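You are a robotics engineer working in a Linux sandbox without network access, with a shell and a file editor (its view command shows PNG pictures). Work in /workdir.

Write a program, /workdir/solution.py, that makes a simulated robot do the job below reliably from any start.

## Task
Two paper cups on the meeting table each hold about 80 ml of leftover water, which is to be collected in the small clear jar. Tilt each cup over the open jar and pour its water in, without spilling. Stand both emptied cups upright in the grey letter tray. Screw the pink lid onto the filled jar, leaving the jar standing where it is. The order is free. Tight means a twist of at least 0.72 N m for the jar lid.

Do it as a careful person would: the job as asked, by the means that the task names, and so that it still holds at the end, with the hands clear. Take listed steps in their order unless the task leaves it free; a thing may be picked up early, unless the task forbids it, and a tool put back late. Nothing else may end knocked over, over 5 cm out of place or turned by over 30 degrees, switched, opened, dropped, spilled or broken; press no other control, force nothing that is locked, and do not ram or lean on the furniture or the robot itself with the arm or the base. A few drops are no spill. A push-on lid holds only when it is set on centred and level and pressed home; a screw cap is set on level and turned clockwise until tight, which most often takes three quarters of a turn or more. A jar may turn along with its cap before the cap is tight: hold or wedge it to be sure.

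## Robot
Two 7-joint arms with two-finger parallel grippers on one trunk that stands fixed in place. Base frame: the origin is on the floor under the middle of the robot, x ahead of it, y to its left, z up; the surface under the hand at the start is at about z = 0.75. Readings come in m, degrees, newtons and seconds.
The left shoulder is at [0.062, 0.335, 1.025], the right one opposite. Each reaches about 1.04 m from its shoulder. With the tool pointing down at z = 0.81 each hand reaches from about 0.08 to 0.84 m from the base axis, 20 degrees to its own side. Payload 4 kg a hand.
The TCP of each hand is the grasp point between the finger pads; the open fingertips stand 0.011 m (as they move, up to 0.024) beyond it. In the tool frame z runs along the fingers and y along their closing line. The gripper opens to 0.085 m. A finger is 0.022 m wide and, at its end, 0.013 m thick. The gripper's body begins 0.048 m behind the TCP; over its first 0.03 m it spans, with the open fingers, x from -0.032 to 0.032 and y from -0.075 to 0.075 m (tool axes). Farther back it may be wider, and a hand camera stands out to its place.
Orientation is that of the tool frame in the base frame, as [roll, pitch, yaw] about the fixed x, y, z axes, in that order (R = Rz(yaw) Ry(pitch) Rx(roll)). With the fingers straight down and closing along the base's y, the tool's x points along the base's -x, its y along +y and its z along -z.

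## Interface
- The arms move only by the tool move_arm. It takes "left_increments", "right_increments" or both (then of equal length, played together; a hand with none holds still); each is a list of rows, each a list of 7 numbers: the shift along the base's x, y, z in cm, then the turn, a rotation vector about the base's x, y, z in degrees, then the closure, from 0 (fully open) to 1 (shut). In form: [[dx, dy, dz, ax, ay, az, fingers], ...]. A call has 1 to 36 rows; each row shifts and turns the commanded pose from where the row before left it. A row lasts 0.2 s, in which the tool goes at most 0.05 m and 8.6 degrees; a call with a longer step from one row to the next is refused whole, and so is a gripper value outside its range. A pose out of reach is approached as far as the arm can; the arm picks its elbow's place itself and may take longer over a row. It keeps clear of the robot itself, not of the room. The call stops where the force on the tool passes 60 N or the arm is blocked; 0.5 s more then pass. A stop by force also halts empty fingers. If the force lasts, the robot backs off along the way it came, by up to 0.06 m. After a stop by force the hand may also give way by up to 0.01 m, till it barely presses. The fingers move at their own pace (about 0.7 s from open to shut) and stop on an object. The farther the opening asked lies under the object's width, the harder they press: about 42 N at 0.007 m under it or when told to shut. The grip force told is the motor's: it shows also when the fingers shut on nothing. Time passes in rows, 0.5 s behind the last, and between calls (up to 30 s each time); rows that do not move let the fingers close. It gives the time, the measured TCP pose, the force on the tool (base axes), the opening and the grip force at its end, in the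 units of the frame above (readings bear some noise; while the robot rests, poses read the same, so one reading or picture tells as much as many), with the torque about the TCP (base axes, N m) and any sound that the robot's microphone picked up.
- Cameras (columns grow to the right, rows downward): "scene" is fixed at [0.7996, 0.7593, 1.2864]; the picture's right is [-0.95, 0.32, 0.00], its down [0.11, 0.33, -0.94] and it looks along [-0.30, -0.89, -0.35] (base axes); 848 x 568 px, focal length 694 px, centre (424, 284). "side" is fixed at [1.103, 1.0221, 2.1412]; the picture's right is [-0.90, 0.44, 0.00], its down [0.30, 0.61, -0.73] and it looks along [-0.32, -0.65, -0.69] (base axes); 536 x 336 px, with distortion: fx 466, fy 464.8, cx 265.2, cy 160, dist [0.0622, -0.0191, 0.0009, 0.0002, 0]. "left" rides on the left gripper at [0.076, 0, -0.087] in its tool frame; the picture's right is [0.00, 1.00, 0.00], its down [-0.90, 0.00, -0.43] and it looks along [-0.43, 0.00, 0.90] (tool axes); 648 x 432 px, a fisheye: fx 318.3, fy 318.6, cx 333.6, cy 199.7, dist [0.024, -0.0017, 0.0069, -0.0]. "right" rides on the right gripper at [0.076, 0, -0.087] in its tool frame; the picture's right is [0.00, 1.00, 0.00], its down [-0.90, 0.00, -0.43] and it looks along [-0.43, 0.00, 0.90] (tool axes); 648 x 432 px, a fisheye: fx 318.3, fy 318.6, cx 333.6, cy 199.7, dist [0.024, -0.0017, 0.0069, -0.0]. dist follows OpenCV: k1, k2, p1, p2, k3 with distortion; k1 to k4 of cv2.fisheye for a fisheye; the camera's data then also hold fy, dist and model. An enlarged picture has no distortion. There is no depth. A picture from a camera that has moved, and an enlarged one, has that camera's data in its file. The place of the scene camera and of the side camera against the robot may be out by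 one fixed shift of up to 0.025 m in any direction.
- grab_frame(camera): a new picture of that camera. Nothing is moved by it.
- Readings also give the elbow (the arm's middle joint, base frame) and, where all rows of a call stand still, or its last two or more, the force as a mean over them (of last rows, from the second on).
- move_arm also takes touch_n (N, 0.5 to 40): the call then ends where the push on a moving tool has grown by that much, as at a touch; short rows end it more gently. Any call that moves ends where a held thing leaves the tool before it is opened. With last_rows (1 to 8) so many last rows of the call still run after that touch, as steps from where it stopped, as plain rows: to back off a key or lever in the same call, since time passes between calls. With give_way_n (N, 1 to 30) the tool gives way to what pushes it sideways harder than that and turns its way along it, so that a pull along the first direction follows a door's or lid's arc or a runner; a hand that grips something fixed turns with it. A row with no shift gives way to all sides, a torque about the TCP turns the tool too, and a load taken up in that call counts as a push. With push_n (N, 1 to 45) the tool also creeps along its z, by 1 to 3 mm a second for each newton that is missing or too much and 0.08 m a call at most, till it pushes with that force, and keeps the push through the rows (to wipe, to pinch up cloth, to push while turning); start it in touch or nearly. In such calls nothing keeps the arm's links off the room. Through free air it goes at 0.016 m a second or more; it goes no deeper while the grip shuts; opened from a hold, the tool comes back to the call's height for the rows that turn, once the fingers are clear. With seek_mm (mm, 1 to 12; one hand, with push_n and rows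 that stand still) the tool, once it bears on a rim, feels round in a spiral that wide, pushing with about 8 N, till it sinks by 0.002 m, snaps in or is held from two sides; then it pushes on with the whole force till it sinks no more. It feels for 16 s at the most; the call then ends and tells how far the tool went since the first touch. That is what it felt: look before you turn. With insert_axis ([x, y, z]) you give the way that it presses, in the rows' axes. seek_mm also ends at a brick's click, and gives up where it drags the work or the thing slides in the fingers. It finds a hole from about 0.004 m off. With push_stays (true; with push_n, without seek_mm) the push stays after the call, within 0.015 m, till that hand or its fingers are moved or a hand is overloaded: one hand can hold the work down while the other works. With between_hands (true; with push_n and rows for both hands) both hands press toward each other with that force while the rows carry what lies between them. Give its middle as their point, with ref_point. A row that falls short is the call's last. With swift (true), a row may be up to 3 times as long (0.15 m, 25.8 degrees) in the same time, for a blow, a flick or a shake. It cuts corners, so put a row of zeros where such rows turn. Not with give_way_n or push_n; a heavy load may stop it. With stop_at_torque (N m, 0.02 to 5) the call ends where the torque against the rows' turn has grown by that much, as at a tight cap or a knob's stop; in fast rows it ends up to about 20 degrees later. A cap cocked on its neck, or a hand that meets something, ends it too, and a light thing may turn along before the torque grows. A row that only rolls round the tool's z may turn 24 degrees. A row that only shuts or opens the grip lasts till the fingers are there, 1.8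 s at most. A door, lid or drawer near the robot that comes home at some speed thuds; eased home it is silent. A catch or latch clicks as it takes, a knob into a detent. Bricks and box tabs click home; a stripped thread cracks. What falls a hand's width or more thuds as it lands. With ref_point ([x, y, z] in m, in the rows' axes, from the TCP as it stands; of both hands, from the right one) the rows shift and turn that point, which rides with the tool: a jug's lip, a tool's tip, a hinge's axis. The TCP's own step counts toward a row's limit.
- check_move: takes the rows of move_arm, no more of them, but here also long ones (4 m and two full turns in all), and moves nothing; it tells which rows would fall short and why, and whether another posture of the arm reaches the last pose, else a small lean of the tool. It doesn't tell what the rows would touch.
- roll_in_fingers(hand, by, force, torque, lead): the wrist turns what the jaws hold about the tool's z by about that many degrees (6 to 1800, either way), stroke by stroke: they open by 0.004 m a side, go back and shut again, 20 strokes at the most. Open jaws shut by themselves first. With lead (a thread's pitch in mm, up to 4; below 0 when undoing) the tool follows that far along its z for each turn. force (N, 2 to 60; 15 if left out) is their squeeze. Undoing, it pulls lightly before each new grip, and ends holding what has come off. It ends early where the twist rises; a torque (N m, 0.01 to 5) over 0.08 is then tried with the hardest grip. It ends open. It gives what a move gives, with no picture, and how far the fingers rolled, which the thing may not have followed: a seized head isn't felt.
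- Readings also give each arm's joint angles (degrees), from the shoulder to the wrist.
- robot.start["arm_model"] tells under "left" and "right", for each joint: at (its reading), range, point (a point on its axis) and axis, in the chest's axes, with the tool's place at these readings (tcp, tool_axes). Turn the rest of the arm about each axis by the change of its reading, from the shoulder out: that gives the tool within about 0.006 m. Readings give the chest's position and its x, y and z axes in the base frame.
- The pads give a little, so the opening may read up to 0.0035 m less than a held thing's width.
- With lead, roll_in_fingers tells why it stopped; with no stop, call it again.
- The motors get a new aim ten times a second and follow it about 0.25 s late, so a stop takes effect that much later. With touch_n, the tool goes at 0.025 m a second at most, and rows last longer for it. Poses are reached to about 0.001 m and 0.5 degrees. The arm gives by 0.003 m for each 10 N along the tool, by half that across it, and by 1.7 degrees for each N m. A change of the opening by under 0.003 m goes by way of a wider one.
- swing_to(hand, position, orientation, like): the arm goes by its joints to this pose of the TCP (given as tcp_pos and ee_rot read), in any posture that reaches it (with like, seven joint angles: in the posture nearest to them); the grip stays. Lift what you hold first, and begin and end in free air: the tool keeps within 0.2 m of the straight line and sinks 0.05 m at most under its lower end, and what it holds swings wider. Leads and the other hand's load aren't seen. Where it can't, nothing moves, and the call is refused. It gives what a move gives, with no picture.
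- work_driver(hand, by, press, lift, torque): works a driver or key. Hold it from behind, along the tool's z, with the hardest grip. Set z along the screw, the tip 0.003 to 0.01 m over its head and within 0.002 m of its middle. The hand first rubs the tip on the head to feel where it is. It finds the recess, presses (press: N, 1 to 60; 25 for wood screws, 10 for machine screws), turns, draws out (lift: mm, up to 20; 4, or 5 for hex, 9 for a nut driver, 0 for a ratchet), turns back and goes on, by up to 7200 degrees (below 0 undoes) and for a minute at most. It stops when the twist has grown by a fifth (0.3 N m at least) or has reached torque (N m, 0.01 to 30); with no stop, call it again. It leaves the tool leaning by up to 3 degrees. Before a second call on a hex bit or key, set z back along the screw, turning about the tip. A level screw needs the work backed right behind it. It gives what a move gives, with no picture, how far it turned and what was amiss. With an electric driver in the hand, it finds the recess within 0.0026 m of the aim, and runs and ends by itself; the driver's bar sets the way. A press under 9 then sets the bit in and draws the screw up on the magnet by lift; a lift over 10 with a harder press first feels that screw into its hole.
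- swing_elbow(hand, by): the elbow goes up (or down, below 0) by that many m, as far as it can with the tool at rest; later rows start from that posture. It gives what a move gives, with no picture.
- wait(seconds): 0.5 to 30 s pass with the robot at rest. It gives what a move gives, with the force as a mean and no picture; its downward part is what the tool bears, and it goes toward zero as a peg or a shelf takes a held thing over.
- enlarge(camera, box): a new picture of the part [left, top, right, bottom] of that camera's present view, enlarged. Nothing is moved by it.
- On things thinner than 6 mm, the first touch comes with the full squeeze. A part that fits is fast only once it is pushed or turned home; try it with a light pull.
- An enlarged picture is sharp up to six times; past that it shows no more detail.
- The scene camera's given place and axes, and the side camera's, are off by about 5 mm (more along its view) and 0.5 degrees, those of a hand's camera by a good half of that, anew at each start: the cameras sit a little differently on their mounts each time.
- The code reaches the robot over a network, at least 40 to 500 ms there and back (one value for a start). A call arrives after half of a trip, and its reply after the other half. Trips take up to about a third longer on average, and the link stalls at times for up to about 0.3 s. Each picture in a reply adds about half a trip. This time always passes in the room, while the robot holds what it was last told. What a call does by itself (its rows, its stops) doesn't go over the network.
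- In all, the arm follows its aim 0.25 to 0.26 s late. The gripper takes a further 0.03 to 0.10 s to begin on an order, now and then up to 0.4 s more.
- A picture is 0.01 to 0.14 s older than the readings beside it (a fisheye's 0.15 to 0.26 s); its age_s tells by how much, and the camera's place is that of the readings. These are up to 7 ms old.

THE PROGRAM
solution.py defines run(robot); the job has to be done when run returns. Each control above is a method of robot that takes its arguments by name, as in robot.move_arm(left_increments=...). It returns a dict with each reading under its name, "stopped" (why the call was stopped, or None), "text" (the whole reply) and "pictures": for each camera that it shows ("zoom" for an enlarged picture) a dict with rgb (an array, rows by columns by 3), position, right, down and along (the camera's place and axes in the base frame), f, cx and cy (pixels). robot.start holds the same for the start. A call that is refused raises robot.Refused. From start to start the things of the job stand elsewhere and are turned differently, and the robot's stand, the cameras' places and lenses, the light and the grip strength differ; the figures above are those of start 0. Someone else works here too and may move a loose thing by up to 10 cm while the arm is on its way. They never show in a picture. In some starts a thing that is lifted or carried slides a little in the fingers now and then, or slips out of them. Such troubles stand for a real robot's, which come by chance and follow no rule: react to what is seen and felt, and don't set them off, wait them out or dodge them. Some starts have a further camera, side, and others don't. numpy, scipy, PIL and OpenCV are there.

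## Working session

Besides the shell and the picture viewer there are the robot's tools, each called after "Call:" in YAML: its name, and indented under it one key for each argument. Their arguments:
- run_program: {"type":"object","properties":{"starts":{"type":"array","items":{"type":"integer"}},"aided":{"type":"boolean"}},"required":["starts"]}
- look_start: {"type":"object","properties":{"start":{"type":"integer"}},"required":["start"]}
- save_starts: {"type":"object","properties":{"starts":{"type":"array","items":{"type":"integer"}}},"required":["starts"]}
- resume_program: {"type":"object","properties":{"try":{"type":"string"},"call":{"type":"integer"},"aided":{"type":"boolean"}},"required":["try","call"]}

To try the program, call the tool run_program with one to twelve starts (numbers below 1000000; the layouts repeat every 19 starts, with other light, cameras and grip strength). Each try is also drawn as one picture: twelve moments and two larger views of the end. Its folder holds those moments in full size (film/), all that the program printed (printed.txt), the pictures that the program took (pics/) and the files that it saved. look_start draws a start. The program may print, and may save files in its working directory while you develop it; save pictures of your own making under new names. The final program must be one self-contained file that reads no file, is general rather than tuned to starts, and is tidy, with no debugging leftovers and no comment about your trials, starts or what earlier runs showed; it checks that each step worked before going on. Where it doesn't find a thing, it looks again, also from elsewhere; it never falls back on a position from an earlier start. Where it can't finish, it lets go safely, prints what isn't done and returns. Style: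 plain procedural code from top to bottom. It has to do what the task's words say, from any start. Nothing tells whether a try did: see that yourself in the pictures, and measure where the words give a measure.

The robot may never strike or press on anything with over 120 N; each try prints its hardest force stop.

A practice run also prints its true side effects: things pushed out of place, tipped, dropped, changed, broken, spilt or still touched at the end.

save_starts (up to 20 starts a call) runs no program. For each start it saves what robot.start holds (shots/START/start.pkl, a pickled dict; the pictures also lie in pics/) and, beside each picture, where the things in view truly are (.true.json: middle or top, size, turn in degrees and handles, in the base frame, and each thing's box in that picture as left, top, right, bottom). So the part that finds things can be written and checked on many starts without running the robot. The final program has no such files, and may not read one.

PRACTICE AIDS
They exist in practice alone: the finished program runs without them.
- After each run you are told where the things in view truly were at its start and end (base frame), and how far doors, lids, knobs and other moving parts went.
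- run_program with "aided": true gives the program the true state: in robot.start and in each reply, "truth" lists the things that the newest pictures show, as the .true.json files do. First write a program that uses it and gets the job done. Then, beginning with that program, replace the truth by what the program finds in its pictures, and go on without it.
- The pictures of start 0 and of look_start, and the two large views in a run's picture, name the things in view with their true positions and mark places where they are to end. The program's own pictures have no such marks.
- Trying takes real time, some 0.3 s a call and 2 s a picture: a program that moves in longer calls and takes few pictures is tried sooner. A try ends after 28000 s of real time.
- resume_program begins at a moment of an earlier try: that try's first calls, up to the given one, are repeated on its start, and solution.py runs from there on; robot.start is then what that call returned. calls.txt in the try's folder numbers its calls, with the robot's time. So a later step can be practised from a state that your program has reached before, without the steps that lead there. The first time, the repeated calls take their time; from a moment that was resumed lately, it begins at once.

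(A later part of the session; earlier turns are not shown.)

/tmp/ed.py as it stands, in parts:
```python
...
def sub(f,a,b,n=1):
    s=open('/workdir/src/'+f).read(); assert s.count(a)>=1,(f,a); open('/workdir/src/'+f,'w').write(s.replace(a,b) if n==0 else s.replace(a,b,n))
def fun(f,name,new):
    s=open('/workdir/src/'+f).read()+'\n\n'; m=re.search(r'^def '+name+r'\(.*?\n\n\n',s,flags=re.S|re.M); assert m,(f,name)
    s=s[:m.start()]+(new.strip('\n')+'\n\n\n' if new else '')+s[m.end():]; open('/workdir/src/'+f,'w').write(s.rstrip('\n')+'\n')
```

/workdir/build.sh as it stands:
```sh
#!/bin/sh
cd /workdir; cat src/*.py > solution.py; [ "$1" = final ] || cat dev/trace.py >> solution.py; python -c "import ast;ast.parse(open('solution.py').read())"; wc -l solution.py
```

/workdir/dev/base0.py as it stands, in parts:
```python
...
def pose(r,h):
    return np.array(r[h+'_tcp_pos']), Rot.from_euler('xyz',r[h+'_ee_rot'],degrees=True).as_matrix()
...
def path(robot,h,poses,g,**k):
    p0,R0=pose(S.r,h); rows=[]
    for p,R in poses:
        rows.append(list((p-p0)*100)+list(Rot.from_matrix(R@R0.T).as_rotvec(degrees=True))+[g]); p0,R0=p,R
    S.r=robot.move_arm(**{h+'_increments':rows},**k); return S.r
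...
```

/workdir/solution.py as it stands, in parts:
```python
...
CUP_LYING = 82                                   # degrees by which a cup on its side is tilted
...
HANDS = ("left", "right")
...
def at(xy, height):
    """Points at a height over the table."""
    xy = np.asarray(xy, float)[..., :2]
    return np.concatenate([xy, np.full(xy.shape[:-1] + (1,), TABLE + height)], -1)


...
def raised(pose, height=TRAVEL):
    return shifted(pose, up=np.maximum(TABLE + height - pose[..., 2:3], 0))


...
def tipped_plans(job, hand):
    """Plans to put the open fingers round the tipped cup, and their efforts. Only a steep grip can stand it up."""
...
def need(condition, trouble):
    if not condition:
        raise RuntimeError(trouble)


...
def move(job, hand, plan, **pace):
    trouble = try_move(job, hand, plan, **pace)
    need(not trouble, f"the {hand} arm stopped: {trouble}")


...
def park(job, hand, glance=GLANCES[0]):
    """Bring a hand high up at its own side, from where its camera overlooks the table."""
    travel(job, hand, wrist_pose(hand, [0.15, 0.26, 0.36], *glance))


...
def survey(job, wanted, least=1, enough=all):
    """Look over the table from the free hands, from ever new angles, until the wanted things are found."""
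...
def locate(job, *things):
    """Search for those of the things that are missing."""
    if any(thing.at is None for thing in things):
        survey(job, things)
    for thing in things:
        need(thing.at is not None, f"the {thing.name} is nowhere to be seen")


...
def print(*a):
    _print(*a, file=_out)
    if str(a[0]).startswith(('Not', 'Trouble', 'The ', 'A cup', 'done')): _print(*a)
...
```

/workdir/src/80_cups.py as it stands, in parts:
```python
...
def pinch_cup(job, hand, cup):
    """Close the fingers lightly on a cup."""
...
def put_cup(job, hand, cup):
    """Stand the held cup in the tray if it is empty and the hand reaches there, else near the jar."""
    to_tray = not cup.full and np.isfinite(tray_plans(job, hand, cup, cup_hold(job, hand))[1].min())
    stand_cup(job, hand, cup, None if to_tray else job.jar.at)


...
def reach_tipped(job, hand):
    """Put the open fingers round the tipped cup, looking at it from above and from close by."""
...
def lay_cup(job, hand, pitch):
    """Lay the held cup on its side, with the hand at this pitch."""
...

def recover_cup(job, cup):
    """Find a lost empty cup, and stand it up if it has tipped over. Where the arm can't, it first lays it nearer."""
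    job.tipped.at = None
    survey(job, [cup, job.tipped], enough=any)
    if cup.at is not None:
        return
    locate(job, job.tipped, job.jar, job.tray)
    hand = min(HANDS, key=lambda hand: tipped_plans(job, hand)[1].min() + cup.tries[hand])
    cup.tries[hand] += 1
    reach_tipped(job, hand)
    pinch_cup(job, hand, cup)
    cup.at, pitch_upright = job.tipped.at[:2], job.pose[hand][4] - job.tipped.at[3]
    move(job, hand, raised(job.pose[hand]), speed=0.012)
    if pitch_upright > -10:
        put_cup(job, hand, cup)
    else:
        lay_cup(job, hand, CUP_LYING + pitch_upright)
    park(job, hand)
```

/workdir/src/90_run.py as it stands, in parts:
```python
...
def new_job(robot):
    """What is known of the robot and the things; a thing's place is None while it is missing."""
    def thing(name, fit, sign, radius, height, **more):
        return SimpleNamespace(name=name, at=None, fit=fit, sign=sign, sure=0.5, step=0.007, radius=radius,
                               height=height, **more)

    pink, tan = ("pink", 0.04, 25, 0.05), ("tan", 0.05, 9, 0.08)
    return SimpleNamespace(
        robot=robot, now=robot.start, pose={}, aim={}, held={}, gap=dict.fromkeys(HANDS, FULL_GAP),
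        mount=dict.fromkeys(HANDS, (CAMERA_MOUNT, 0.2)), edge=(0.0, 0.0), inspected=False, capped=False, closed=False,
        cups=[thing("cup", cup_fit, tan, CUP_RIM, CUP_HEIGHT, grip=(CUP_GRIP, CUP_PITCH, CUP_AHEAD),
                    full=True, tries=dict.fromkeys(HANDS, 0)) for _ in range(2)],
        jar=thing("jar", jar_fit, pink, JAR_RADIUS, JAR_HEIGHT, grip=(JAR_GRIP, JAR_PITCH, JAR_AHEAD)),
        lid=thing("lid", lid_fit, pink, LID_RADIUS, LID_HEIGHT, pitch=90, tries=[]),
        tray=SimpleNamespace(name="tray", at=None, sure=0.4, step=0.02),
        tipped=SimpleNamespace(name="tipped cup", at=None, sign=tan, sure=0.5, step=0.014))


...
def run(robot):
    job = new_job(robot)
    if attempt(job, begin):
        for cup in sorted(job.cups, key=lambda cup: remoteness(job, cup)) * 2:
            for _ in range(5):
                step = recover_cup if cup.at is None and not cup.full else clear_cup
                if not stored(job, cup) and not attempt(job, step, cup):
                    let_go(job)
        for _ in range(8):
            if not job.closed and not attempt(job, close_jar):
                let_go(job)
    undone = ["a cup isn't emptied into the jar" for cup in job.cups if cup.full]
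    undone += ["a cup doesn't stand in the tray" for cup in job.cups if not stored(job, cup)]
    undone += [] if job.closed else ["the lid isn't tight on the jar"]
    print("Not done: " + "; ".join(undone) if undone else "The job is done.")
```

```bash
cd /workdir && python - <<'E'
import sys
sys.path[:0]=['dev']
from ed import *
fun('80_cups.py','recover_cup','''
def recover_cup(job, cup):
    """Find a lost cup, and stand it up if it has tipped over. Where the arm can't, it first lays it nearer."""
    job.tipped.at = None
    survey(job, [cup, job.tipped], enough=any)
    if cup.at is not None:
        return
    need(job.tipped.at is not None, "a cup is nowhere to be seen")
    locate(job, job.jar, job.tray)
    hand = min(HANDS, key=lambda hand: tipped_plans(job, hand)[1].min() + cup.tries[hand])
    cup.tries[hand] += 1
    reach_tipped(job, hand)
    pinch_cup(job, hand, cup)
    cup.spilt, cup.full = cup.spilt or cup.full, False
    cup.at, pitch_upright = job.tipped.at[:2], job.pose[hand][4] - job.tipped.at[3]
    move(job, hand, raised(job.pose[hand]), speed=0.012)
    if pitch_upright > -10:
        put_cup(job, hand, cup)
    else:
        lay_cup(job, hand, CUP_LYING + pitch_upright)
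    park(job, hand)
''')
sub('90_run.py','full=True, tries=','full=True, spilt=False, tries=')
sub('90_run.py','recover_cup if cup.at is None and not cup.full else','recover_cup if cup.at is None else')
sub('90_run.py','''    undone += ["a cup doesn't stand''','''    undone += ["a cup fell over before it was known to be empty" for cup in job.cups if cup.spilt]
    undone += ["a cup doesn't stand''')
E
sed -i 's/recover_cup if cup.at is None and not cup.full else/recover_cup if cup.at is None else/' dev/chaos3.py
./build.sh final; awk 'length>120' solution.py; tail -20 solution.py; cat dev/trace.py; cat runs/032_start103/calls.txt | sed -n 55,75p | cut -c1-150
```

```text
1465 solution.py
def remoteness(job, cup):
    return np.inf if cup.at is None or job.jar.at is None else length(cup.at - job.jar.at)


def run(robot):
    job = new_job(robot)
    if attempt(job, begin):
        for cup in sorted(job.cups, key=lambda cup: remoteness(job, cup)) * 2:
            for _ in range(5):
                step = recover_cup if cup.at is None else clear_cup
                if not stored(job, cup) and not attempt(job, step, cup):
                    let_go(job)
        for _ in range(8):
            if not job.closed and not attempt(job, close_jar):
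                let_go(job)
    undone = ["a cup isn't emptied into the jar" for cup in job.cups if cup.full]
    undone += ["a cup fell over before it was known to be empty" for cup in job.cups if cup.spilt]
    undone += ["a cup doesn't stand in the tray" for cup in job.cups if not stored(job, cup)]
    undone += [] if job.closed else ["the lid isn't tight on the jar"]
    print("Not done: " + "; ".join(undone) if undone else "The job is done.")


# ---- development tracing (not part of the final program)
import pickle as _pk, time as _tm
_log = []
_out = open('trace.txt', 'w', buffering=1)
_print = print
def print(*a):
    _print(*a, file=_out)
    if str(a[0]).startswith(('Not', 'Trouble', 'The ', 'A cup', 'done')): _print(*a)
def _wrap(name, show):
    f = globals()[name]
    def g(job, *a, **k):
        r = f(job, *a, **k)
        try: show(job, a, r)
        except Exception as e: print('trace', name, e)
        return r
    globals()[name] = g
def _keep(job, a, v):
    _log.append(dict(truth=_truth[0], force=job.now[a[0] + '_gripper_force'], read_gap=job.now[a[0] + '_finger_gap'], t=job.now['t'], hand=a[0], gap=job.gap[a[0]], **{k: x for k, x in v.items() if k not in ('rgb', 'light', 'pink', 'tan', 'grey', 'colour', 'rough')}))
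    _pk.dump(_log, open('views.pkl', 'wb'))
_wrap('look', _keep)
def _h(job, a, r):
    F = frames(poses(np.zeros(3), 0, CUP_PITCH))
    print(job.now['t'], 'hold', a[0], ((r[0] - upright_hold()[0]) @ F.T * 1e3).round(1), 'lean', round(np.degrees(np.arctan2(-r[1, 2], r[1, 0])), 1), 'fit', _last[0], 'grip', job.now[a[0] + '_finger_gap'], job.now[a[0] + '_gripper_force'])
_last = [0]
_fr = find_held_cup
def find_held_cup(*a):
    r = _fr(*a); _last[0] = round(r[1], 2); return r
_wrap('cup_hold', _h)
_wrap('choose', lambda job, a, r: print(job.now['t'], 'plan', a[0], a[1][r, -1].round(2), 'effort', a[2][r].round(1), 'best', a[2].min().round(1)))
_wrap('try_move', lambda job, a, r: r and print(job.now['t'], 'STOP', a[0], r[:90], job.pose[a[0]].round(3), job.now[a[0] + '_ft_force']))
_wrap('as_planned', lambda job, a, r: print(job.now['t'], 'as_planned', r, [(x.name, x.at.round(4)) for x in a[1:]]))
_wrap('in_reach', lambda job, a, r: r or print('   not in reach', a[1][-1].round(2), job.now[a[0] + '_joint angles']))
_wrap('survey', lambda job, a, r: print(job.now['t'], 'survey done'))
_st = search_table
def search_table(job, thing, views):
    r = _st(job, thing, views); print('search', thing.name, r[0].round(3), round(r[1], 2)); return r
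_tr = track
_fo = find_round
def find_round(*a):
    r = _fo(*a); _fit[0] = round(r[1], 2); return r
_fit = [0]
def track(job, thing, view):
    old = thing.at; r = _tr(job, thing, view)
    if length((thing.at - old)[:2]) > .015: print('   MOVED', thing.name, old.round(3), thing.at.round(3))
    return r
np.set_printoptions(suppress=True, linewidth=200)
_truth = [None]
_nj = new_job
class _Proxy:
    def __init__(self, r): self._r = r
    def __getattr__(self, k): return getattr(self._r, k)
    def grab_frame(self, **k):
        r = self._r.grab_frame(**k); _truth[0] = r.get('truth'); return r
    def move_arm(self, **k):
        t = self.t; r = self._r.move_arm(**k); self.t = r['t']
        h = 'left' if 'left_increments' in k else 'right'
        n = len(k[h + '_increments'])
        _print(r['t'], h, n, 'rows', r[h + '_tcp_pos'], 'elbow', r[h + '_elbow'], r[h + '_joint angles'], 'F', r[h + '_ft_force'], r[h + '_finger_gap'], r[h + '_gripper_force'], [l for l in r['text'].split('\n') if not l.startswith(('t:', 'left_', 'right_', 'chest', 'left joints', 'right joints'))], file=_moves)
        return r
    t = 0
_moves = open('moves.txt', 'w', buffering=1)
def new_job(robot): return _nj(_Proxy(robot))
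def _true(job, hand, name):
    tcp, axes = measured(job, hand)
    o = [o for o in _truth[0] or [] if name in o['name'] and length(np.array(o['centre']) - tcp) < .05]
    return (o[0], ((np.array(o[0]['centre']) - tcp) @ axes @ frames(poses(np.zeros(3), 0, job.pose[hand][4] if name == 'lid' else CUP_PITCH)).T * 1e3).round(1), o[0]['tilt']) if o else None
_wrap('cup_hold', lambda job, a, r: _truth[0] and print('      true', _true(job, a[0], 'cup')[1:], 'pitch/roll', job.pose[a[0]][4:].round()))
_wrap('lid_hold', lambda job, a, r: print(job.now['t'], 'lid hold', (frames(poses(np.zeros(3), 0, job.pose[a[0]][4])) @ r * 1e3).round(1), _truth[0] and _true(job, a[0], 'lid')[1:]))
_wrap('inspect_tray', lambda job, a, r: print('tray', job.inspected, job.tray.at.round(4)))
def _sw(self, **k):
    h = k['hand']
    try: r = self._r.swing_to(**k)
    except self._r.Refused as e:
        print('swing refused', str(e)[:150], np.round(k['position'], 2), np.round(k['like'])); raise
    _print(r['t'], h, 0, 'rows', r[h + '_tcp_pos'], 'elbow', r[h + '_elbow'], r[h + '_joint angles'], 'F', r[h + '_ft_force'], r[h + '_finger_gap'], r[h + '_gripper_force'], [l for l in r['text'].split('\n') if not l.startswith(('t:', 'left_', 'right_', 'chest', 'left joints', 'right joints'))], file=_moves)
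    d = np.abs(np.array(r[h + '_joint angles']) - k['like'])
    if d[[1, 3, 5]].max() > 15: print(r['t'], 'swing odd', r[h + '_joint angles'], np.round(k['like']))
    return r
_Proxy.swing_to = _sw
_wrap('begin', lambda job, a, r: print('found', [(t.name, t.at is not None and t.at.round(3)) for t in loose_things(job)], job.edge))
_wrap('tilt_cup', lambda job, a, r: print('weight', r and round(r, 2)))
_wrap('grip_on_jar', lambda job, a, r: print('settled', r.round(4), job.capped))
_wrap('seat_lid', lambda job, a, r: print(job.now['t'], 'seated', job.pose[a[0]].round(4)))
_wrap('turn_lid_over', lambda job, a, r: print('The lid was turned over'))
55 131.8 s grab_frame
56 133.8 s move_arm
57 136.0 s move_arm
58 139.4 s swing_to
59 142.8 s swing_to
60 144.2 s move_arm
61 145.6 s move_arm
62 145.9 s grab_frame
63 146.3 s grab_frame
64 149.0 s swing_to
65 149.2 s grab_frame
66 151.7 s swing_to
67 152.0 s grab_frame
68 154.8 s swing_to
69 155.1 s grab_frame
70 157.6 s swing_to
71 157.8 s grab_frame
72 161.2 s swing_to
73 161.5 s grab_frame
74 164.3 s swing_to
75 164.6 s grab_frame
```

```bash
cd /workdir && ./build.sh
```

```text
1551 solution.py
```

Call:
resume_program:
  try: "032_start103"
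  call: 61

```text
start 103: the program ran to its end; ended at 692 s after 234 calls; force stops 0; side effects: none; picture: runs/033_start103/film.png
truly, at the start (base frame, m): paper cup middle [0.604, 0.142, 0.806], turned -137.0 degrees; plastic jar middle [0.466, -0.259, 0.796], turned -58.0 degrees; letter tray top [0.907, -0.326, 0.754], turned -146.0 degrees; paper cup middle [0.411, -0.474, 0.806], turned -165.0 degrees; jar lid middle [0.37, -0.2, 0.757], turned -90.0 degrees
truly, at the end (base frame, m): paper cup middle [0.928, -0.334, 0.81], turned -178.0 degrees; plastic jar middle [0.465, -0.253, 0.796], turned -71.0 degrees; letter tray top [0.907, -0.326, 0.754], turned -146.0 degrees; paper cup middle [0.851, -0.255, 0.81], turned 51.0 degrees; jar lid middle [0.465, -0.253, 0.839], turned 143.0 degrees
truly, parts that move: cable box lid turns from 0 (shut) to 105 (open) degrees: -0 at the start, -0 to -0 on the way, -0 at the end; shavings drawer slides from 0 (shut) to 55 (open) mm: 0 at the start, 0 to 0 on the way, 0 at the end; white pen button slides from 0 (shut) to 5 (open) mm: -0 at the start, -0 to -0 on the way, -0 at the end; red pen button slides from 0 (shut) to 5 (open) mm: -0 at the start, -0 to -0 on the way, -0 at the end; clear pen button slides from 0 (shut) to 5 (open) mm: -0 at the start, -0 to -0 on the way, -0 at the end
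A cup is poured out: it got 0.58 N lighter.
The lid is tight: it took a twist of 1.24 N m after 282 degrees.
Not done: a cup fell over before it was known to be empty
```

```bash
cd /workdir && cut -c1-170 runs/033_start103/trace.txt | head -70
```

```text
search jar [ 0.465 -0.257] 0.91
search lid [ 0.368 -0.197] 0.9
search cup [0.607 0.142] 0.67
search cup [1.087 0.765] 0.37
search tray [  0.92   -0.334 213.698] 0.64
search cup [1.087 0.765] 0.37
search cup [1.087 0.765] 0.37
search cup [1.087 0.765] 0.37
search cup [1.087 0.765] 0.37
267.6 survey done
found [('jar', array([ 0.465, -0.257])), ('cup', array([0.607, 0.142])), ('cup', False), ('tray', array([  0.92 ,  -0.334, 213.698])), ('lid', array([ 0.368, -0.197]))] [
tray True [  0.9062  -0.3231 214.0173]
282.2 plan right [ 0.6   0.14  0.81 11.18 14.    0.  ] effort 0.5 best 0.5
282.2 as_planned True [('cup', array([0.6036, 0.1436]))]
295.4 hold right [  4.    0.1 -25.1] lean 12.7 fit 0.43 grip 0.07 7.2
297.8 STOP right stopped in row 4 (right hand): the force on the tool changed by as much as was asked; the  [ 0.602  0.144  0.838 11.006 14.     0.   ] [-1.0, 0.3, -0.4]
307.9 plan right [ 0.61  0.15  0.81 11.42 14.    0.  ] effort 0.4 best 0.4
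307.9 as_planned True [('cup', array([0.607, 0.146]))]
319.2 hold right [ 1.4 -0.2 -2.4] lean 13.0 fit 0.63 grip 0.0691 3.6
319.2 hold right [ 1.4 -0.2 -2.4] lean 12.9 fit 0.63 grip 0.0691 3.6
334.8 plan right [   0.5    -0.26    0.91   71.     12.88 -112.18] effort 1.1 best 1.1
334.8 hold right [ 1.4 -0.4 -2.2] lean 12.9 fit 0.58 grip 0.0691 3.6
338.7 as_planned True [('jar', array([ 0.4655, -0.259 ]))]
345.0 hold right [ 1.2 -0.  -1.5] lean 13.0 fit 0.57 grip 0.0694 3.4
348.3 hold right [ 1.   0.3 -1. ] lean 12.8 fit 0.63 grip 0.0694 4.0
weight 0.58
A cup is poured out: it got 0.58 N lighter.
370.6 hold right [ 1.4 -0.6 -2.4] lean 12.9 fit 0.55 grip 0.0694 3.2
370.6 hold right [ 1.3 -0.5 -2.3] lean 12.8 fit 0.55 grip 0.0694 3.2
387.6 plan right [  0.86  -0.31   0.97 -23.19  20.83   0.  ] effort 0.7 best 0.7
387.6 as_planned True []
391.3 hold right [ 1.6  0.1 -2.4] lean 12.7 fit 0.63 grip 0.0694 3.2
396.8 hold right [ 1.7  0.1 -2.2] lean 12.6 fit 0.59 grip 0.0694 2.9
400.2 STOP right stopped in row 9 (right hand): the force on the tool changed by as much as was asked; the  [  0.932  -0.336   0.822 -23.106  20.711   0.   ] [0.0, -0.4, 
409.8 as_planned True [('cup', array([ 0.9294, -0.3326])), ('cup', array([ 0.9294, -0.3326]))]
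search cup [0.949 0.637] 0.35
search tipped cup [  0.477   0.399 153.712  82.   ] 0.72
428.1 survey done
451.8 plan left [  0.48   0.4    0.79 143.71  96.     0.  ] effort 3.5 best 3.5
468.0 hold left [ 2.4 -0.9 -8.6] lean 10.9 fit 0.4 grip 0.0706 7.6
468.0 hold left [ 2.3 -0.6 -9.3] lean 11.1 fit 0.36 grip 0.0706 7.6
496.5 plan left [  0.79  -0.21   0.97 -37.94  19.06   0.  ] effort 2.1 best 2.1
496.5 as_planned True []
500.7 hold left [ 2.7 -0.8 -8.2] lean 10.5 fit 0.46 grip 0.0706 7.6
506.4 hold left [ 2.1 -0.4 -7.6] lean 10.9 fit 0.36 grip 0.0706 7.3
510.0 STOP left stopped in row 10 (left hand): the force on the tool changed by as much as was asked; the  [  0.851  -0.254   0.828 -37.826  18.598   0.   ] [-0.3, 0.0, 1
519.6 as_planned True [('cup', array([ 0.8526, -0.2541])), ('cup', array([ 0.9319, -0.3346])), ('cup', array([ 0.8526, -0.2541]))]
542.3 plan right [ 0.37 -0.2   0.77 11.54 90.    0.  ] effort 1.0 best 1.0
542.3 as_planned True [('lid', array([ 0.3691, -0.1989]))]
552.9 lid hold [  0.7   0.  -22.7] None
565.7 plan left [  0.46  -0.25   0.8  -85.83   6.     0.  ] effort 0.8 best 0.8
565.7 as_planned True [('jar', array([ 0.4675, -0.2614]))]
594.5 lid hold [  0.1  -0.3 -23.3] None
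599.8 STOP right stopped in row 10 (right hand): the force on the tool changed by as much as was asked; the [  0.466  -0.259   0.865 160.6    90.      0.   ] [0.3, -0.3, 
621.7 seated [  0.4634  -0.2608   0.8603 160.6     90.       0.    ]
settled [ 0.4646 -0.2588  0.835 ] True
636.0 STOP right stopped in row 20 (right hand): the torque grew by the amount asked; the commanded pose is [  0.465  -0.262   0.849 -91.8    90.      0.   ] [1.1, 1.0, 0
The lid is tight: it took a twist of 1.24 N m after 282 degrees.
Not done: a cup fell over before it was known to be empty
```

View /workdir/runs/033_start103/film.png

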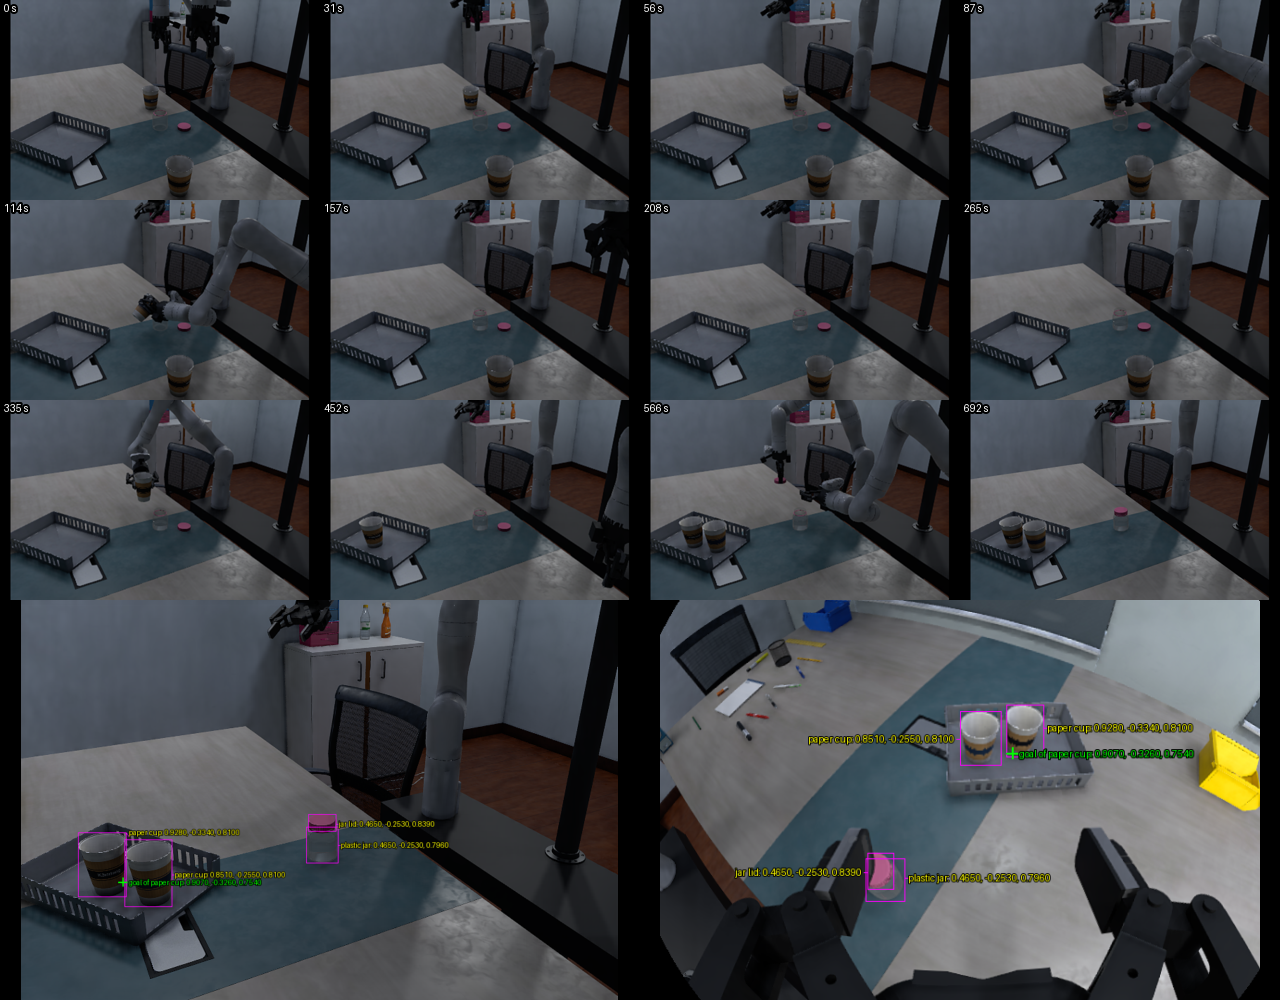

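```bash
cd /workdir && ./build.sh final && cp solution.py final_v2.py && rm -rf src_v7 && cp -r src src_v7 && python - <<'E'
import ast,builtins,re
s=open('/workdir/solution.py').read()
t=ast.parse(s)
top=[n.name for n in t.body if isinstance(n,ast.FunctionDef)]
for n in t.body:
    if isinstance(n,ast.Assign):
        for x in ast.walk(n.targets[0]):
            if isinstance(x,ast.Name): top.append(x.id)
print('unused:',[n for n in top if len(re.findall(r'\b'+n+r'\b',s))<2])
import symtable
def walk(tb):
    for sy in tb.get_symbols():
        if sy.is_global() and sy.is_referenced() and sy.get_name() not in top and not hasattr(builtins,sy.get_name()) and sy.get_name() not in ('np','cv2','Rotation','SimpleNamespace'):
            print('undefined',tb.get_name(),sy.get_name())
        if tb.get_type()=='function' and sy.is_local() and not sy.is_referenced() and not sy.get_name().startswith(('_','.')) and not any(sy.get_name() in [y.get_name() for y in c.get_symbols()] for c in allc(tb)):
            print('unused local',tb.get_name(),sy.get_name())
    for c in tb.get_children(): walk(c)
def allc(tb):
    for c in tb.get_children():
        yield c; yield from allc(c)
walk(symtable.symtable(s,'s','exec'))
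E
```

```text
1465 solution.py
unused: []
undefined top hand
unused local together fit
unused local together rows
unused local together width
unused local showing feature
unused local showing kernel
unused local showing points
unused local find_tray yaws
unused local best_toward azimuth
unused local hollow_side_up foot
unused local round_things besides
unused local clearance balls
unused local pour_plans hold
unused local room_for_next cup
unused local room_for_next places
unused local room_for_next balls
unused local search_table patches
unused local as_planned own
unused local as_planned other
```

Call:
run_program:
  starts: [204,205,206,207,208,209,210,211,212,213,214,215]

```text
start 204: the program ran to its end; ended at 481 s after 202 calls; force stops 0; side effects: none; picture: runs/034_start204/film.png
truly, at the start (base frame, m): paper cup middle [0.684, 0.421, 0.806], turned 45.0 degrees; plastic jar middle [0.782, -0.081, 0.796], turned -163.0 degrees; letter tray top [0.972, 0.029, 0.754], turned -179.0 degrees; paper cup middle [0.615, -0.402, 0.806], turned -34.0 degrees; jar lid middle [0.62, -0.05, 0.757], turned -90.0 degrees
truly, at the end (base frame, m): paper cup middle [0.982, 0.11, 0.81], turned -19.0 degrees; plastic jar middle [0.78, -0.081, 0.796], turned -171.0 degrees; letter tray top [0.972, 0.029, 0.754], turned -179.0 degrees; paper cup middle [0.983, -0.022, 0.81], turned -2.0 degrees
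truly, parts that move: cable box lid turns from 0 (shut) to 105 (open) degrees: -0 at the start, -0 to -0 on the way, -0 at the end; side chair seat turns from 0 (shut) to 360 (open) degrees: -0 at the start, -0 to -0 on the way, -0 at the end
A cup is poured out: it got 0.78 N lighter.
A cup is poured out: it got 1.05 N lighter.
The lid is tight: it took a twist of 1.10 N m after 275 degrees.
The job is done.

start 205: the program ran to its end; ended at 457 s after 211 calls; force stops 0; side effects: none; picture: runs/034_start205/film.png
truly, at the start (base frame, m): paper cup middle [0.262, 0.533, 0.806], turned -123.0 degrees; plastic jar middle [0.543, 0.362, 0.796], turned -60.0 degrees; letter tray top [0.585, 0.866, 0.754], turned -162.0 degrees; paper cup middle [0.81, 0.326, 0.806], turned -16.0 degrees; jar lid middle [0.438, 0.438, 0.757], turned -45.0 degrees
truly, at the end (base frame, m): paper cup middle [0.624, 0.844, 0.81], turned -179.0 degrees; plastic jar middle [0.543, 0.362, 0.796], turned -61.0 degrees; letter tray top [0.585, 0.866, 0.754], turned -161.0 degrees; paper cup middle [0.584, 0.975, 0.81], turned 31.0 degrees; jar lid middle [0.543, 0.362, 0.839], turned -162.0 degrees
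truly, parts that move: cable box lid turns from 0 (shut) to 105 (open) degrees: -0 at the start, -0 to -0 on the way, -0 at the end; white pen button slides from 0 (shut) to 5 (open) mm: -0 at the start, -0 to -0 on the way, -0 at the end
A cup is poured out: it got 0.72 N lighter.
A cup is poured out: it got 0.81 N lighter.
The lid is tight: it took a twist of 1.13 N m after 266 degrees.
The job is done.

start 206: the program ran to its end; ended at 511 s after 204 calls; force stops 0; side effects: none; picture: runs/034_start206/film.png
truly, at the start (base frame, m): paper cup middle [0.378, 0.82, 0.806], turned -28.0 degrees; plastic jar middle [0.512, 0.324, 0.796], turned -26.0 degrees; letter tray top [0.611, 0.583, 0.754], turned 51.0 degrees; paper cup middle [0.835, 0.329, 0.806], turned 91.0 degrees; jar lid middle [0.438, 0.438, 0.757], turned -45.0 degrees; letter tray middle [0.611, 0.583, 0.782], turned 51.0 degrees
truly, at the end (base frame, m): paper cup middle [0.606, 0.651, 0.81], turned -65.0 degrees; plastic jar middle [0.51, 0.325, 0.796], turned -26.0 degrees; letter tray top [0.611, 0.583, 0.754], turned 51.0 degrees; paper cup middle [0.722, 0.539, 0.81], turned 49.0 degrees; jar lid middle [0.51, 0.325, 0.839], turned -167.0 degrees
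truly, parts that move: cable box lid turns from 0 (shut) to 105 (open) degrees: -0 at the start, -0 to -0 on the way, -0 at the end
A cup is poured out: it got 0.76 N lighter.
A cup is poured out: it got 0.70 N lighter.
The lid is tight: it took a twist of 1.16 N m after 267 degrees.
The job is done.

start 207: the program ran to its end; ended at 406 s after 201 calls; force stops 0; side effects: none; picture: runs/034_start207/film.png
truly, at the start (base frame, m): paper cup middle [0.35, 0.214, 0.806], turned -73.0 degrees; plastic jar middle [0.522, -0.273, 0.796], turned -8.0 degrees; letter tray top [0.976, -0.093, 0.754], turned -145.0 degrees; paper cup middle [0.468, -0.391, 0.806], turned -110.0 degrees; jar lid middle [0.42, -0.15, 0.757], turned -90.0 degrees
truly, at the end (base frame, m): paper cup middle [1.004, -0.146, 0.81], turned -174.0 degrees; plastic jar middle [0.521, -0.272, 0.796], turned -8.0 degrees; letter tray top [0.976, -0.093, 0.754], turned -145.0 degrees; paper cup middle [0.957, -0.013, 0.81], turned -99.0 degrees; jar lid middle [0.521, -0.272, 0.839], turned 140.0 degrees
truly, parts that move: cable box lid turns from 0 (shut) to 105 (open) degrees: -0 at the start, -0 to -0 on the way, -0 at the end
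A cup is poured out: it got 0.76 N lighter.
A cup is poured out: it got 1.11 N lighter.
The lid is tight: it took a twist of 1.33 N m after 272 degrees.
The job is done.

start 208: the program ran to its end; ended at 438 s after 205 calls; force stops 0; side effects: none; picture: runs/034_start208/film.png
truly, at the start (base frame, m): paper cup middle [0.384, 0.012, 0.806], turned 64.0 degrees; plastic jar middle [0.503, 0.018, 0.796], turned 93.0 degrees; letter tray top [0.834, 0.028, 0.754], turned 114.0 degrees; paper cup middle [0.591, -0.41, 0.806], turned -60.0 degrees; jar lid middle [0.42, -0.15, 0.757], turned -90.0 degrees
truly, at the end (base frame, m): paper cup middle [0.913, 0.076, 0.81], turned -12.0 degrees; plastic jar middle [0.504, 0.027, 0.796], turned 81.0 degrees; letter tray top [0.834, 0.028, 0.754], turned 114.0 degrees; paper cup middle [0.806, -0.018, 0.81], turned -39.0 degrees
truly, parts that move: cable box lid turns from 0 (shut) to 105 (open) degrees: -0 at the start, -0 to -0 on the way, -0 at the end
A cup is poured out: it got 0.60 N lighter.
A cup is poured out: it got 0.74 N lighter.
The lid is tight: it took a twist of 1.16 N m after 297 degrees.
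The job is done.

start 209: the program ran to its end; ended at 487 s after 203 calls; force stops 0; side effects: none; picture: runs/034_start209/film.png
truly, at the start (base frame, m): paper cup middle [0.311, 0.008, 0.806], turned 15.0 degrees; plastic jar middle [0.496, 0.013, 0.796], turned 171.0 degrees; letter tray top [0.865, -0.218, 0.754], turned 168.0 degrees; paper cup middle [0.407, -0.276, 0.806], turned -12.0 degrees; jar lid middle [0.32, -0.15, 0.757], turned -90.0 degrees
truly, at the end (base frame, m): paper cup middle [0.883, -0.295, 0.81], turned -119.0 degrees; plastic jar middle [0.496, 0.014, 0.796], turned 170.0 degrees; letter tray top [0.865, -0.218, 0.754], turned 168.0 degrees; paper cup middle [0.895, -0.143, 0.81], turned 39.0 degrees
truly, parts that move: cable box lid turns from 0 (shut) to 105 (open) degrees: -0 at the start, -0 to -0 on the way, -0 at the end
A cup is poured out: it got 1.01 N lighter.
A cup is poured out: it got 0.76 N lighter.
The lid is tight: it took a twist of 1.10 N m after 267 degrees.
The job is done.

start 210: the program ran to its end; ended at 394 s after 196 calls; force stops 0; side effects: none; picture: runs/034_start210/film.png
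truly, at the start (base frame, m): paper cup middle [0.669, 0.31, 0.806], turned -21.0 degrees; plastic jar middle [0.695, 0.09, 0.796], turned 178.0 degrees; letter tray top [0.983, 0.031, 0.754], turned 105.0 degrees; paper cup middle [0.631, -0.433, 0.806], turned 147.0 degrees; jar lid middle [0.57, -0.1, 0.757], turned -90.0 degrees
truly, at the end (base frame, m): paper cup middle [1.027, -0.023, 0.81], turned -26.0 degrees; plastic jar middle [0.695, 0.09, 0.796], turned 177.0 degrees; letter tray top [0.983, 0.031, 0.754], turned 105.0 degrees; paper cup middle [0.944, 0.073, 0.81], turned -160.0 degrees
truly, parts that move: cable box lid turns from 0 (shut) to 105 (open) degrees: -0 at the start, -0 to -0 on the way, -0 at the end; red pen button slides from 0 (shut) to 5 (open) mm: -0 at the start, -0 to -0 on the way, -0 at the end
A cup is poured out: it got 0.63 N lighter.
Trouble: the cup has slipped from the fingers
Trouble: the cup has slipped from the fingers
A cup is poured out: it got 0.81 N lighter.
The lid is tight: it took a twist of 1.10 N m after 266 degrees.
The job is done.

start 211: the program ran to its end; ended at 440 s after 200 calls; force stops 0; side effects: none; picture: runs/034_start211/film.png
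truly, at the start (base frame, m): paper cup middle [0.601, 0.062, 0.806], turned 145.0 degrees; plastic jar middle [0.416, -0.281, 0.796], turned -103.0 degrees; letter tray top [0.961, -0.074, 0.754], turned -35.0 degrees; paper cup middle [0.575, -0.418, 0.806], turned -75.0 degrees; jar lid middle [0.42, -0.15, 0.757], turned -90.0 degrees
truly, at the end (base frame, m): paper cup middle [0.942, -0.157, 0.81], turned -177.0 degrees; plastic jar middle [0.416, -0.28, 0.796], turned -105.0 degrees; letter tray top [0.961, -0.074, 0.754], turned -35.0 degrees; paper cup middle [1.004, -0.033, 0.81], turned -97.0 degrees; jar lid middle [0.416, -0.28, 0.839], turned 122.0 degrees
truly, parts that move: cable box lid turns from 0 (shut) to 105 (open) degrees: -0 at the start, -0 to -0 on the way, -0 at the end
A cup is poured out: it got 0.74 N lighter.
A cup is poured out: it got 0.92 N lighter.
The lid is tight: it took a twist of 1.06 N m after 266 degrees.
The job is done.

start 212: the program ran to its end; ended at 399 s after 203 calls; force stops 0; side effects: none; picture: runs/034_start212/film.png
truly, at the start (base frame, m): paper cup middle [0.534, 0.296, 0.806], turned -99.0 degrees; plastic jar middle [0.383, -0.262, 0.796], turned -107.0 degrees; letter tray top [0.972, -0.045, 0.754], turned -103.0 degrees; paper cup middle [0.577, -0.435, 0.806], turned -71.0 degrees; jar lid middle [0.42, -0.15, 0.757], turned -90.0 degrees
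truly, at the end (base frame, m): paper cup middle [0.884, -0.012, 0.81], turned -127.0 degrees; plastic jar middle [0.381, -0.26, 0.796], turned -113.0 degrees; letter tray top [0.972, -0.045, 0.754], turned -103.0 degrees; paper cup middle [0.984, -0.077, 0.81], turned -24.0 degrees; jar lid middle [0.381, -0.26, 0.839], turned 132.0 degrees
truly, parts that move: cable box lid turns from 0 (shut) to 105 (open) degrees: -0 at the start, -0 to -0 on the way, -0 at the end
A cup is poured out: it got 1.01 N lighter.
A cup is poured out: it got 0.88 N lighter.
The lid is tight: it took a twist of 1.15 N m after 272 degrees.
The job is done.

start 213: the program ran to its end; ended at 408 s after 209 calls; force stops 0; side effects: none; picture: runs/034_start213/film.png
truly, at the start (base frame, m): paper cup middle [0.548, 0.105, 0.806], turned -105.0 degrees; plastic jar middle [0.59, -0.093, 0.796], turned -48.0 degrees; letter tray top [0.997, -0.143, 0.754], turned -10.0 degrees; paper cup middle [0.371, -0.459, 0.806], turned -164.0 degrees; jar lid middle [0.37, -0.2, 0.757], turned -90.0 degrees
truly, at the end (base frame, m): paper cup middle [1.04, -0.193, 0.81], turned -79.0 degrees; plastic jar middle [0.589, -0.093, 0.796], turned -48.0 degrees; letter tray top [0.997, -0.143, 0.754], turned -10.0 degrees; paper cup middle [0.972, -0.045, 0.81], turned -117.0 degrees
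truly, parts that move: cable box lid turns from 0 (shut) to 105 (open) degrees: -0 at the start, -0 to -0 on the way, -0 at the end
A cup is poured out: it got 0.81 N lighter.
A cup is poured out: it got 0.99 N lighter.
The lid is tight: it took a twist of 1.09 N m after 267 degrees.
The job is done.

start 214: the program ran to its end; ended at 396 s after 200 calls; force stops 0; side effects: none; picture: runs/034_start214/film.png
truly, at the start (base frame, m): paper cup middle [0.887, 0.24, 0.806], turned -132.0 degrees; plastic jar middle [0.801, -0.172, 0.796], turned 102.0 degrees; letter tray top [1.084, -0.12, 0.754], turned -74.0 degrees; paper cup middle [0.695, -0.345, 0.806], turned -6.0 degrees
truly, at the end (base frame, m): paper cup middle [0.957, -0.082, 0.81], turned -152.0 degrees; plastic jar middle [0.8, -0.173, 0.796], turned 100.0 degrees; letter tray top [1.084, -0.12, 0.754], turned -74.0 degrees; paper cup middle [1.048, -0.179, 0.81], turned 47.0 degrees
truly, parts that move: cable box lid turns from 0 (shut) to 105 (open) degrees: -0 at the start, -0 to -0 on the way, -0 at the end
A cup is poured out: it got 0.78 N lighter.
A cup is poured out: it got 0.93 N lighter.
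The lid is tight: it took a twist of 1.33 N m after 271 degrees.
The job is done.

start 215: the program ran to its end; ended at 584 s after 302 calls; force stops 0; side effects: none; picture: runs/034_start215/film.png
truly, at the start (base frame, m): paper cup middle [0.732, 0.199, 0.806], turned -143.0 degrees; plastic jar middle [0.556, 0.047, 0.796], turned 161.0 degrees; letter tray top [1.012, -0.191, 0.754], turned -73.0 degrees; paper cup middle [0.644, -0.409, 0.806], turned -161.0 degrees
truly, at the end (base frame, m): paper cup middle [1.057, -0.207, 0.81], turned -102.0 degrees; plastic jar middle [0.554, 0.049, 0.796], turned 146.0 degrees; letter tray top [1.012, -0.191, 0.754], turned -73.0 degrees; paper cup middle [0.939, -0.203, 0.81], turned -121.0 degrees
truly, parts that move: cable box lid turns from 0 (shut) to 105 (open) degrees: -0 at the start, -0 to -0 on the way, -0 at the end
A cup is poured out: it got 0.92 N lighter.
Trouble: the cup has slipped from the fingers
Trouble: the cup has slipped from the fingers
Trouble: the cup has slid in the fingers
A cup is poured out: it got 0.81 N lighter.
The lid is tight: it took a twist of 1.08 N m after 282 degrees.
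The job is done.
```

View /workdir/runs/034_start210/film.png

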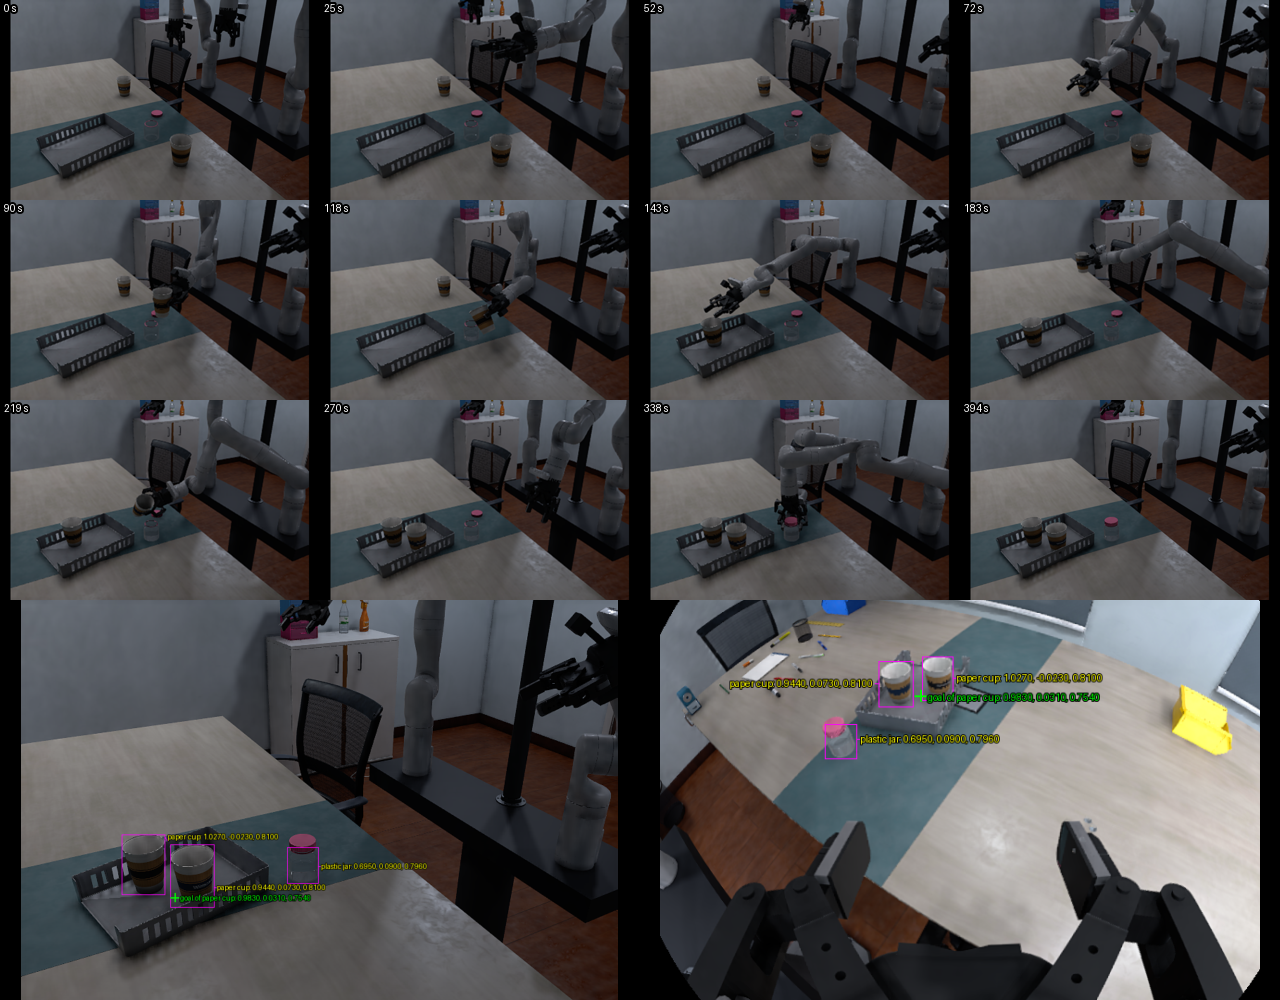

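View /workdir/runs/034_start215/film.png

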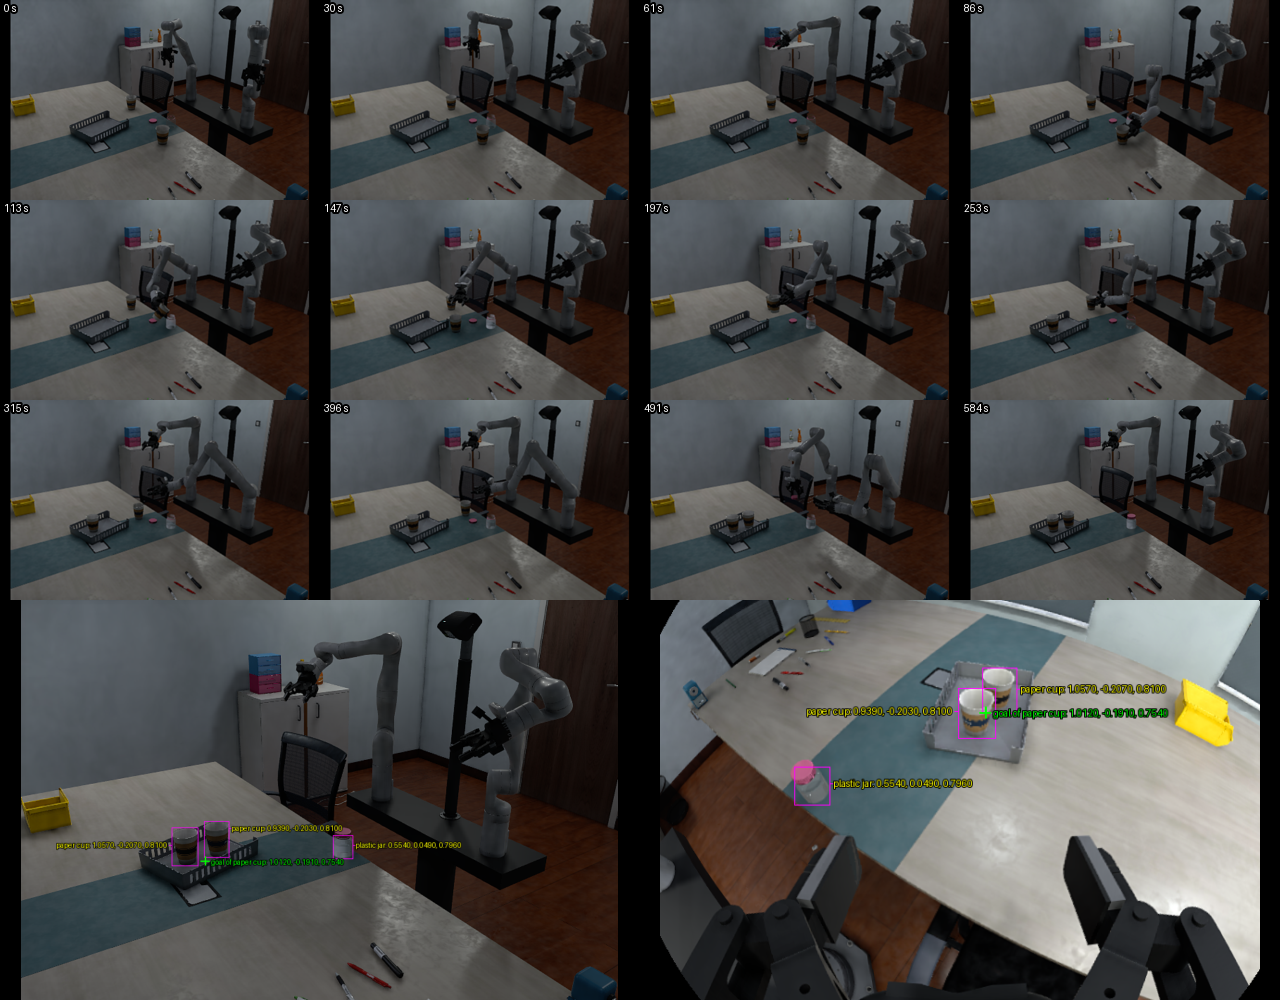

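```bash
cd /workdir; ls runs/034_start210/film runs/034_start210 | head -40; cat dev/sheet2.py
```

```text
runs/034_start210:
calls.txt
film
film.png
pics
printed.txt
solution.py

runs/034_start210/film:
00_0s.png
01_25s.png
02_52s.png
03_72s.png
04_90s.png
05_118s.png
06_143s.png
07_183s.png
08_219s.png
09_270s.png
10_338s.png
11_394s.png
import sys,cv2,glob,json,numpy as np
d=sys.argv[1]; ims=[]
for n in sys.argv[2:]:
    f=glob.glob(f'runs/{d}/pics/{int(n):03d}_*.png')[0]; im=cv2.imread(f); J=json.load(open(f[:-4]+'.json'))
    print(n,np.round(J['position'],3),np.round(J['along'],2))
    cv2.putText(im,f.split('/')[-1],(10,420),0,.8,(0,0,255),2); ims.append(im)
ims+=[ims[0]*0]*(-len(ims)%3)
cv2.imwrite('v/a.png',cv2.resize(np.vstack([np.hstack(ims[i:i+3]) for i in range(0,len(ims),3)]),None,fx=.7,fy=.7,interpolation=cv2.INTER_AREA))
```

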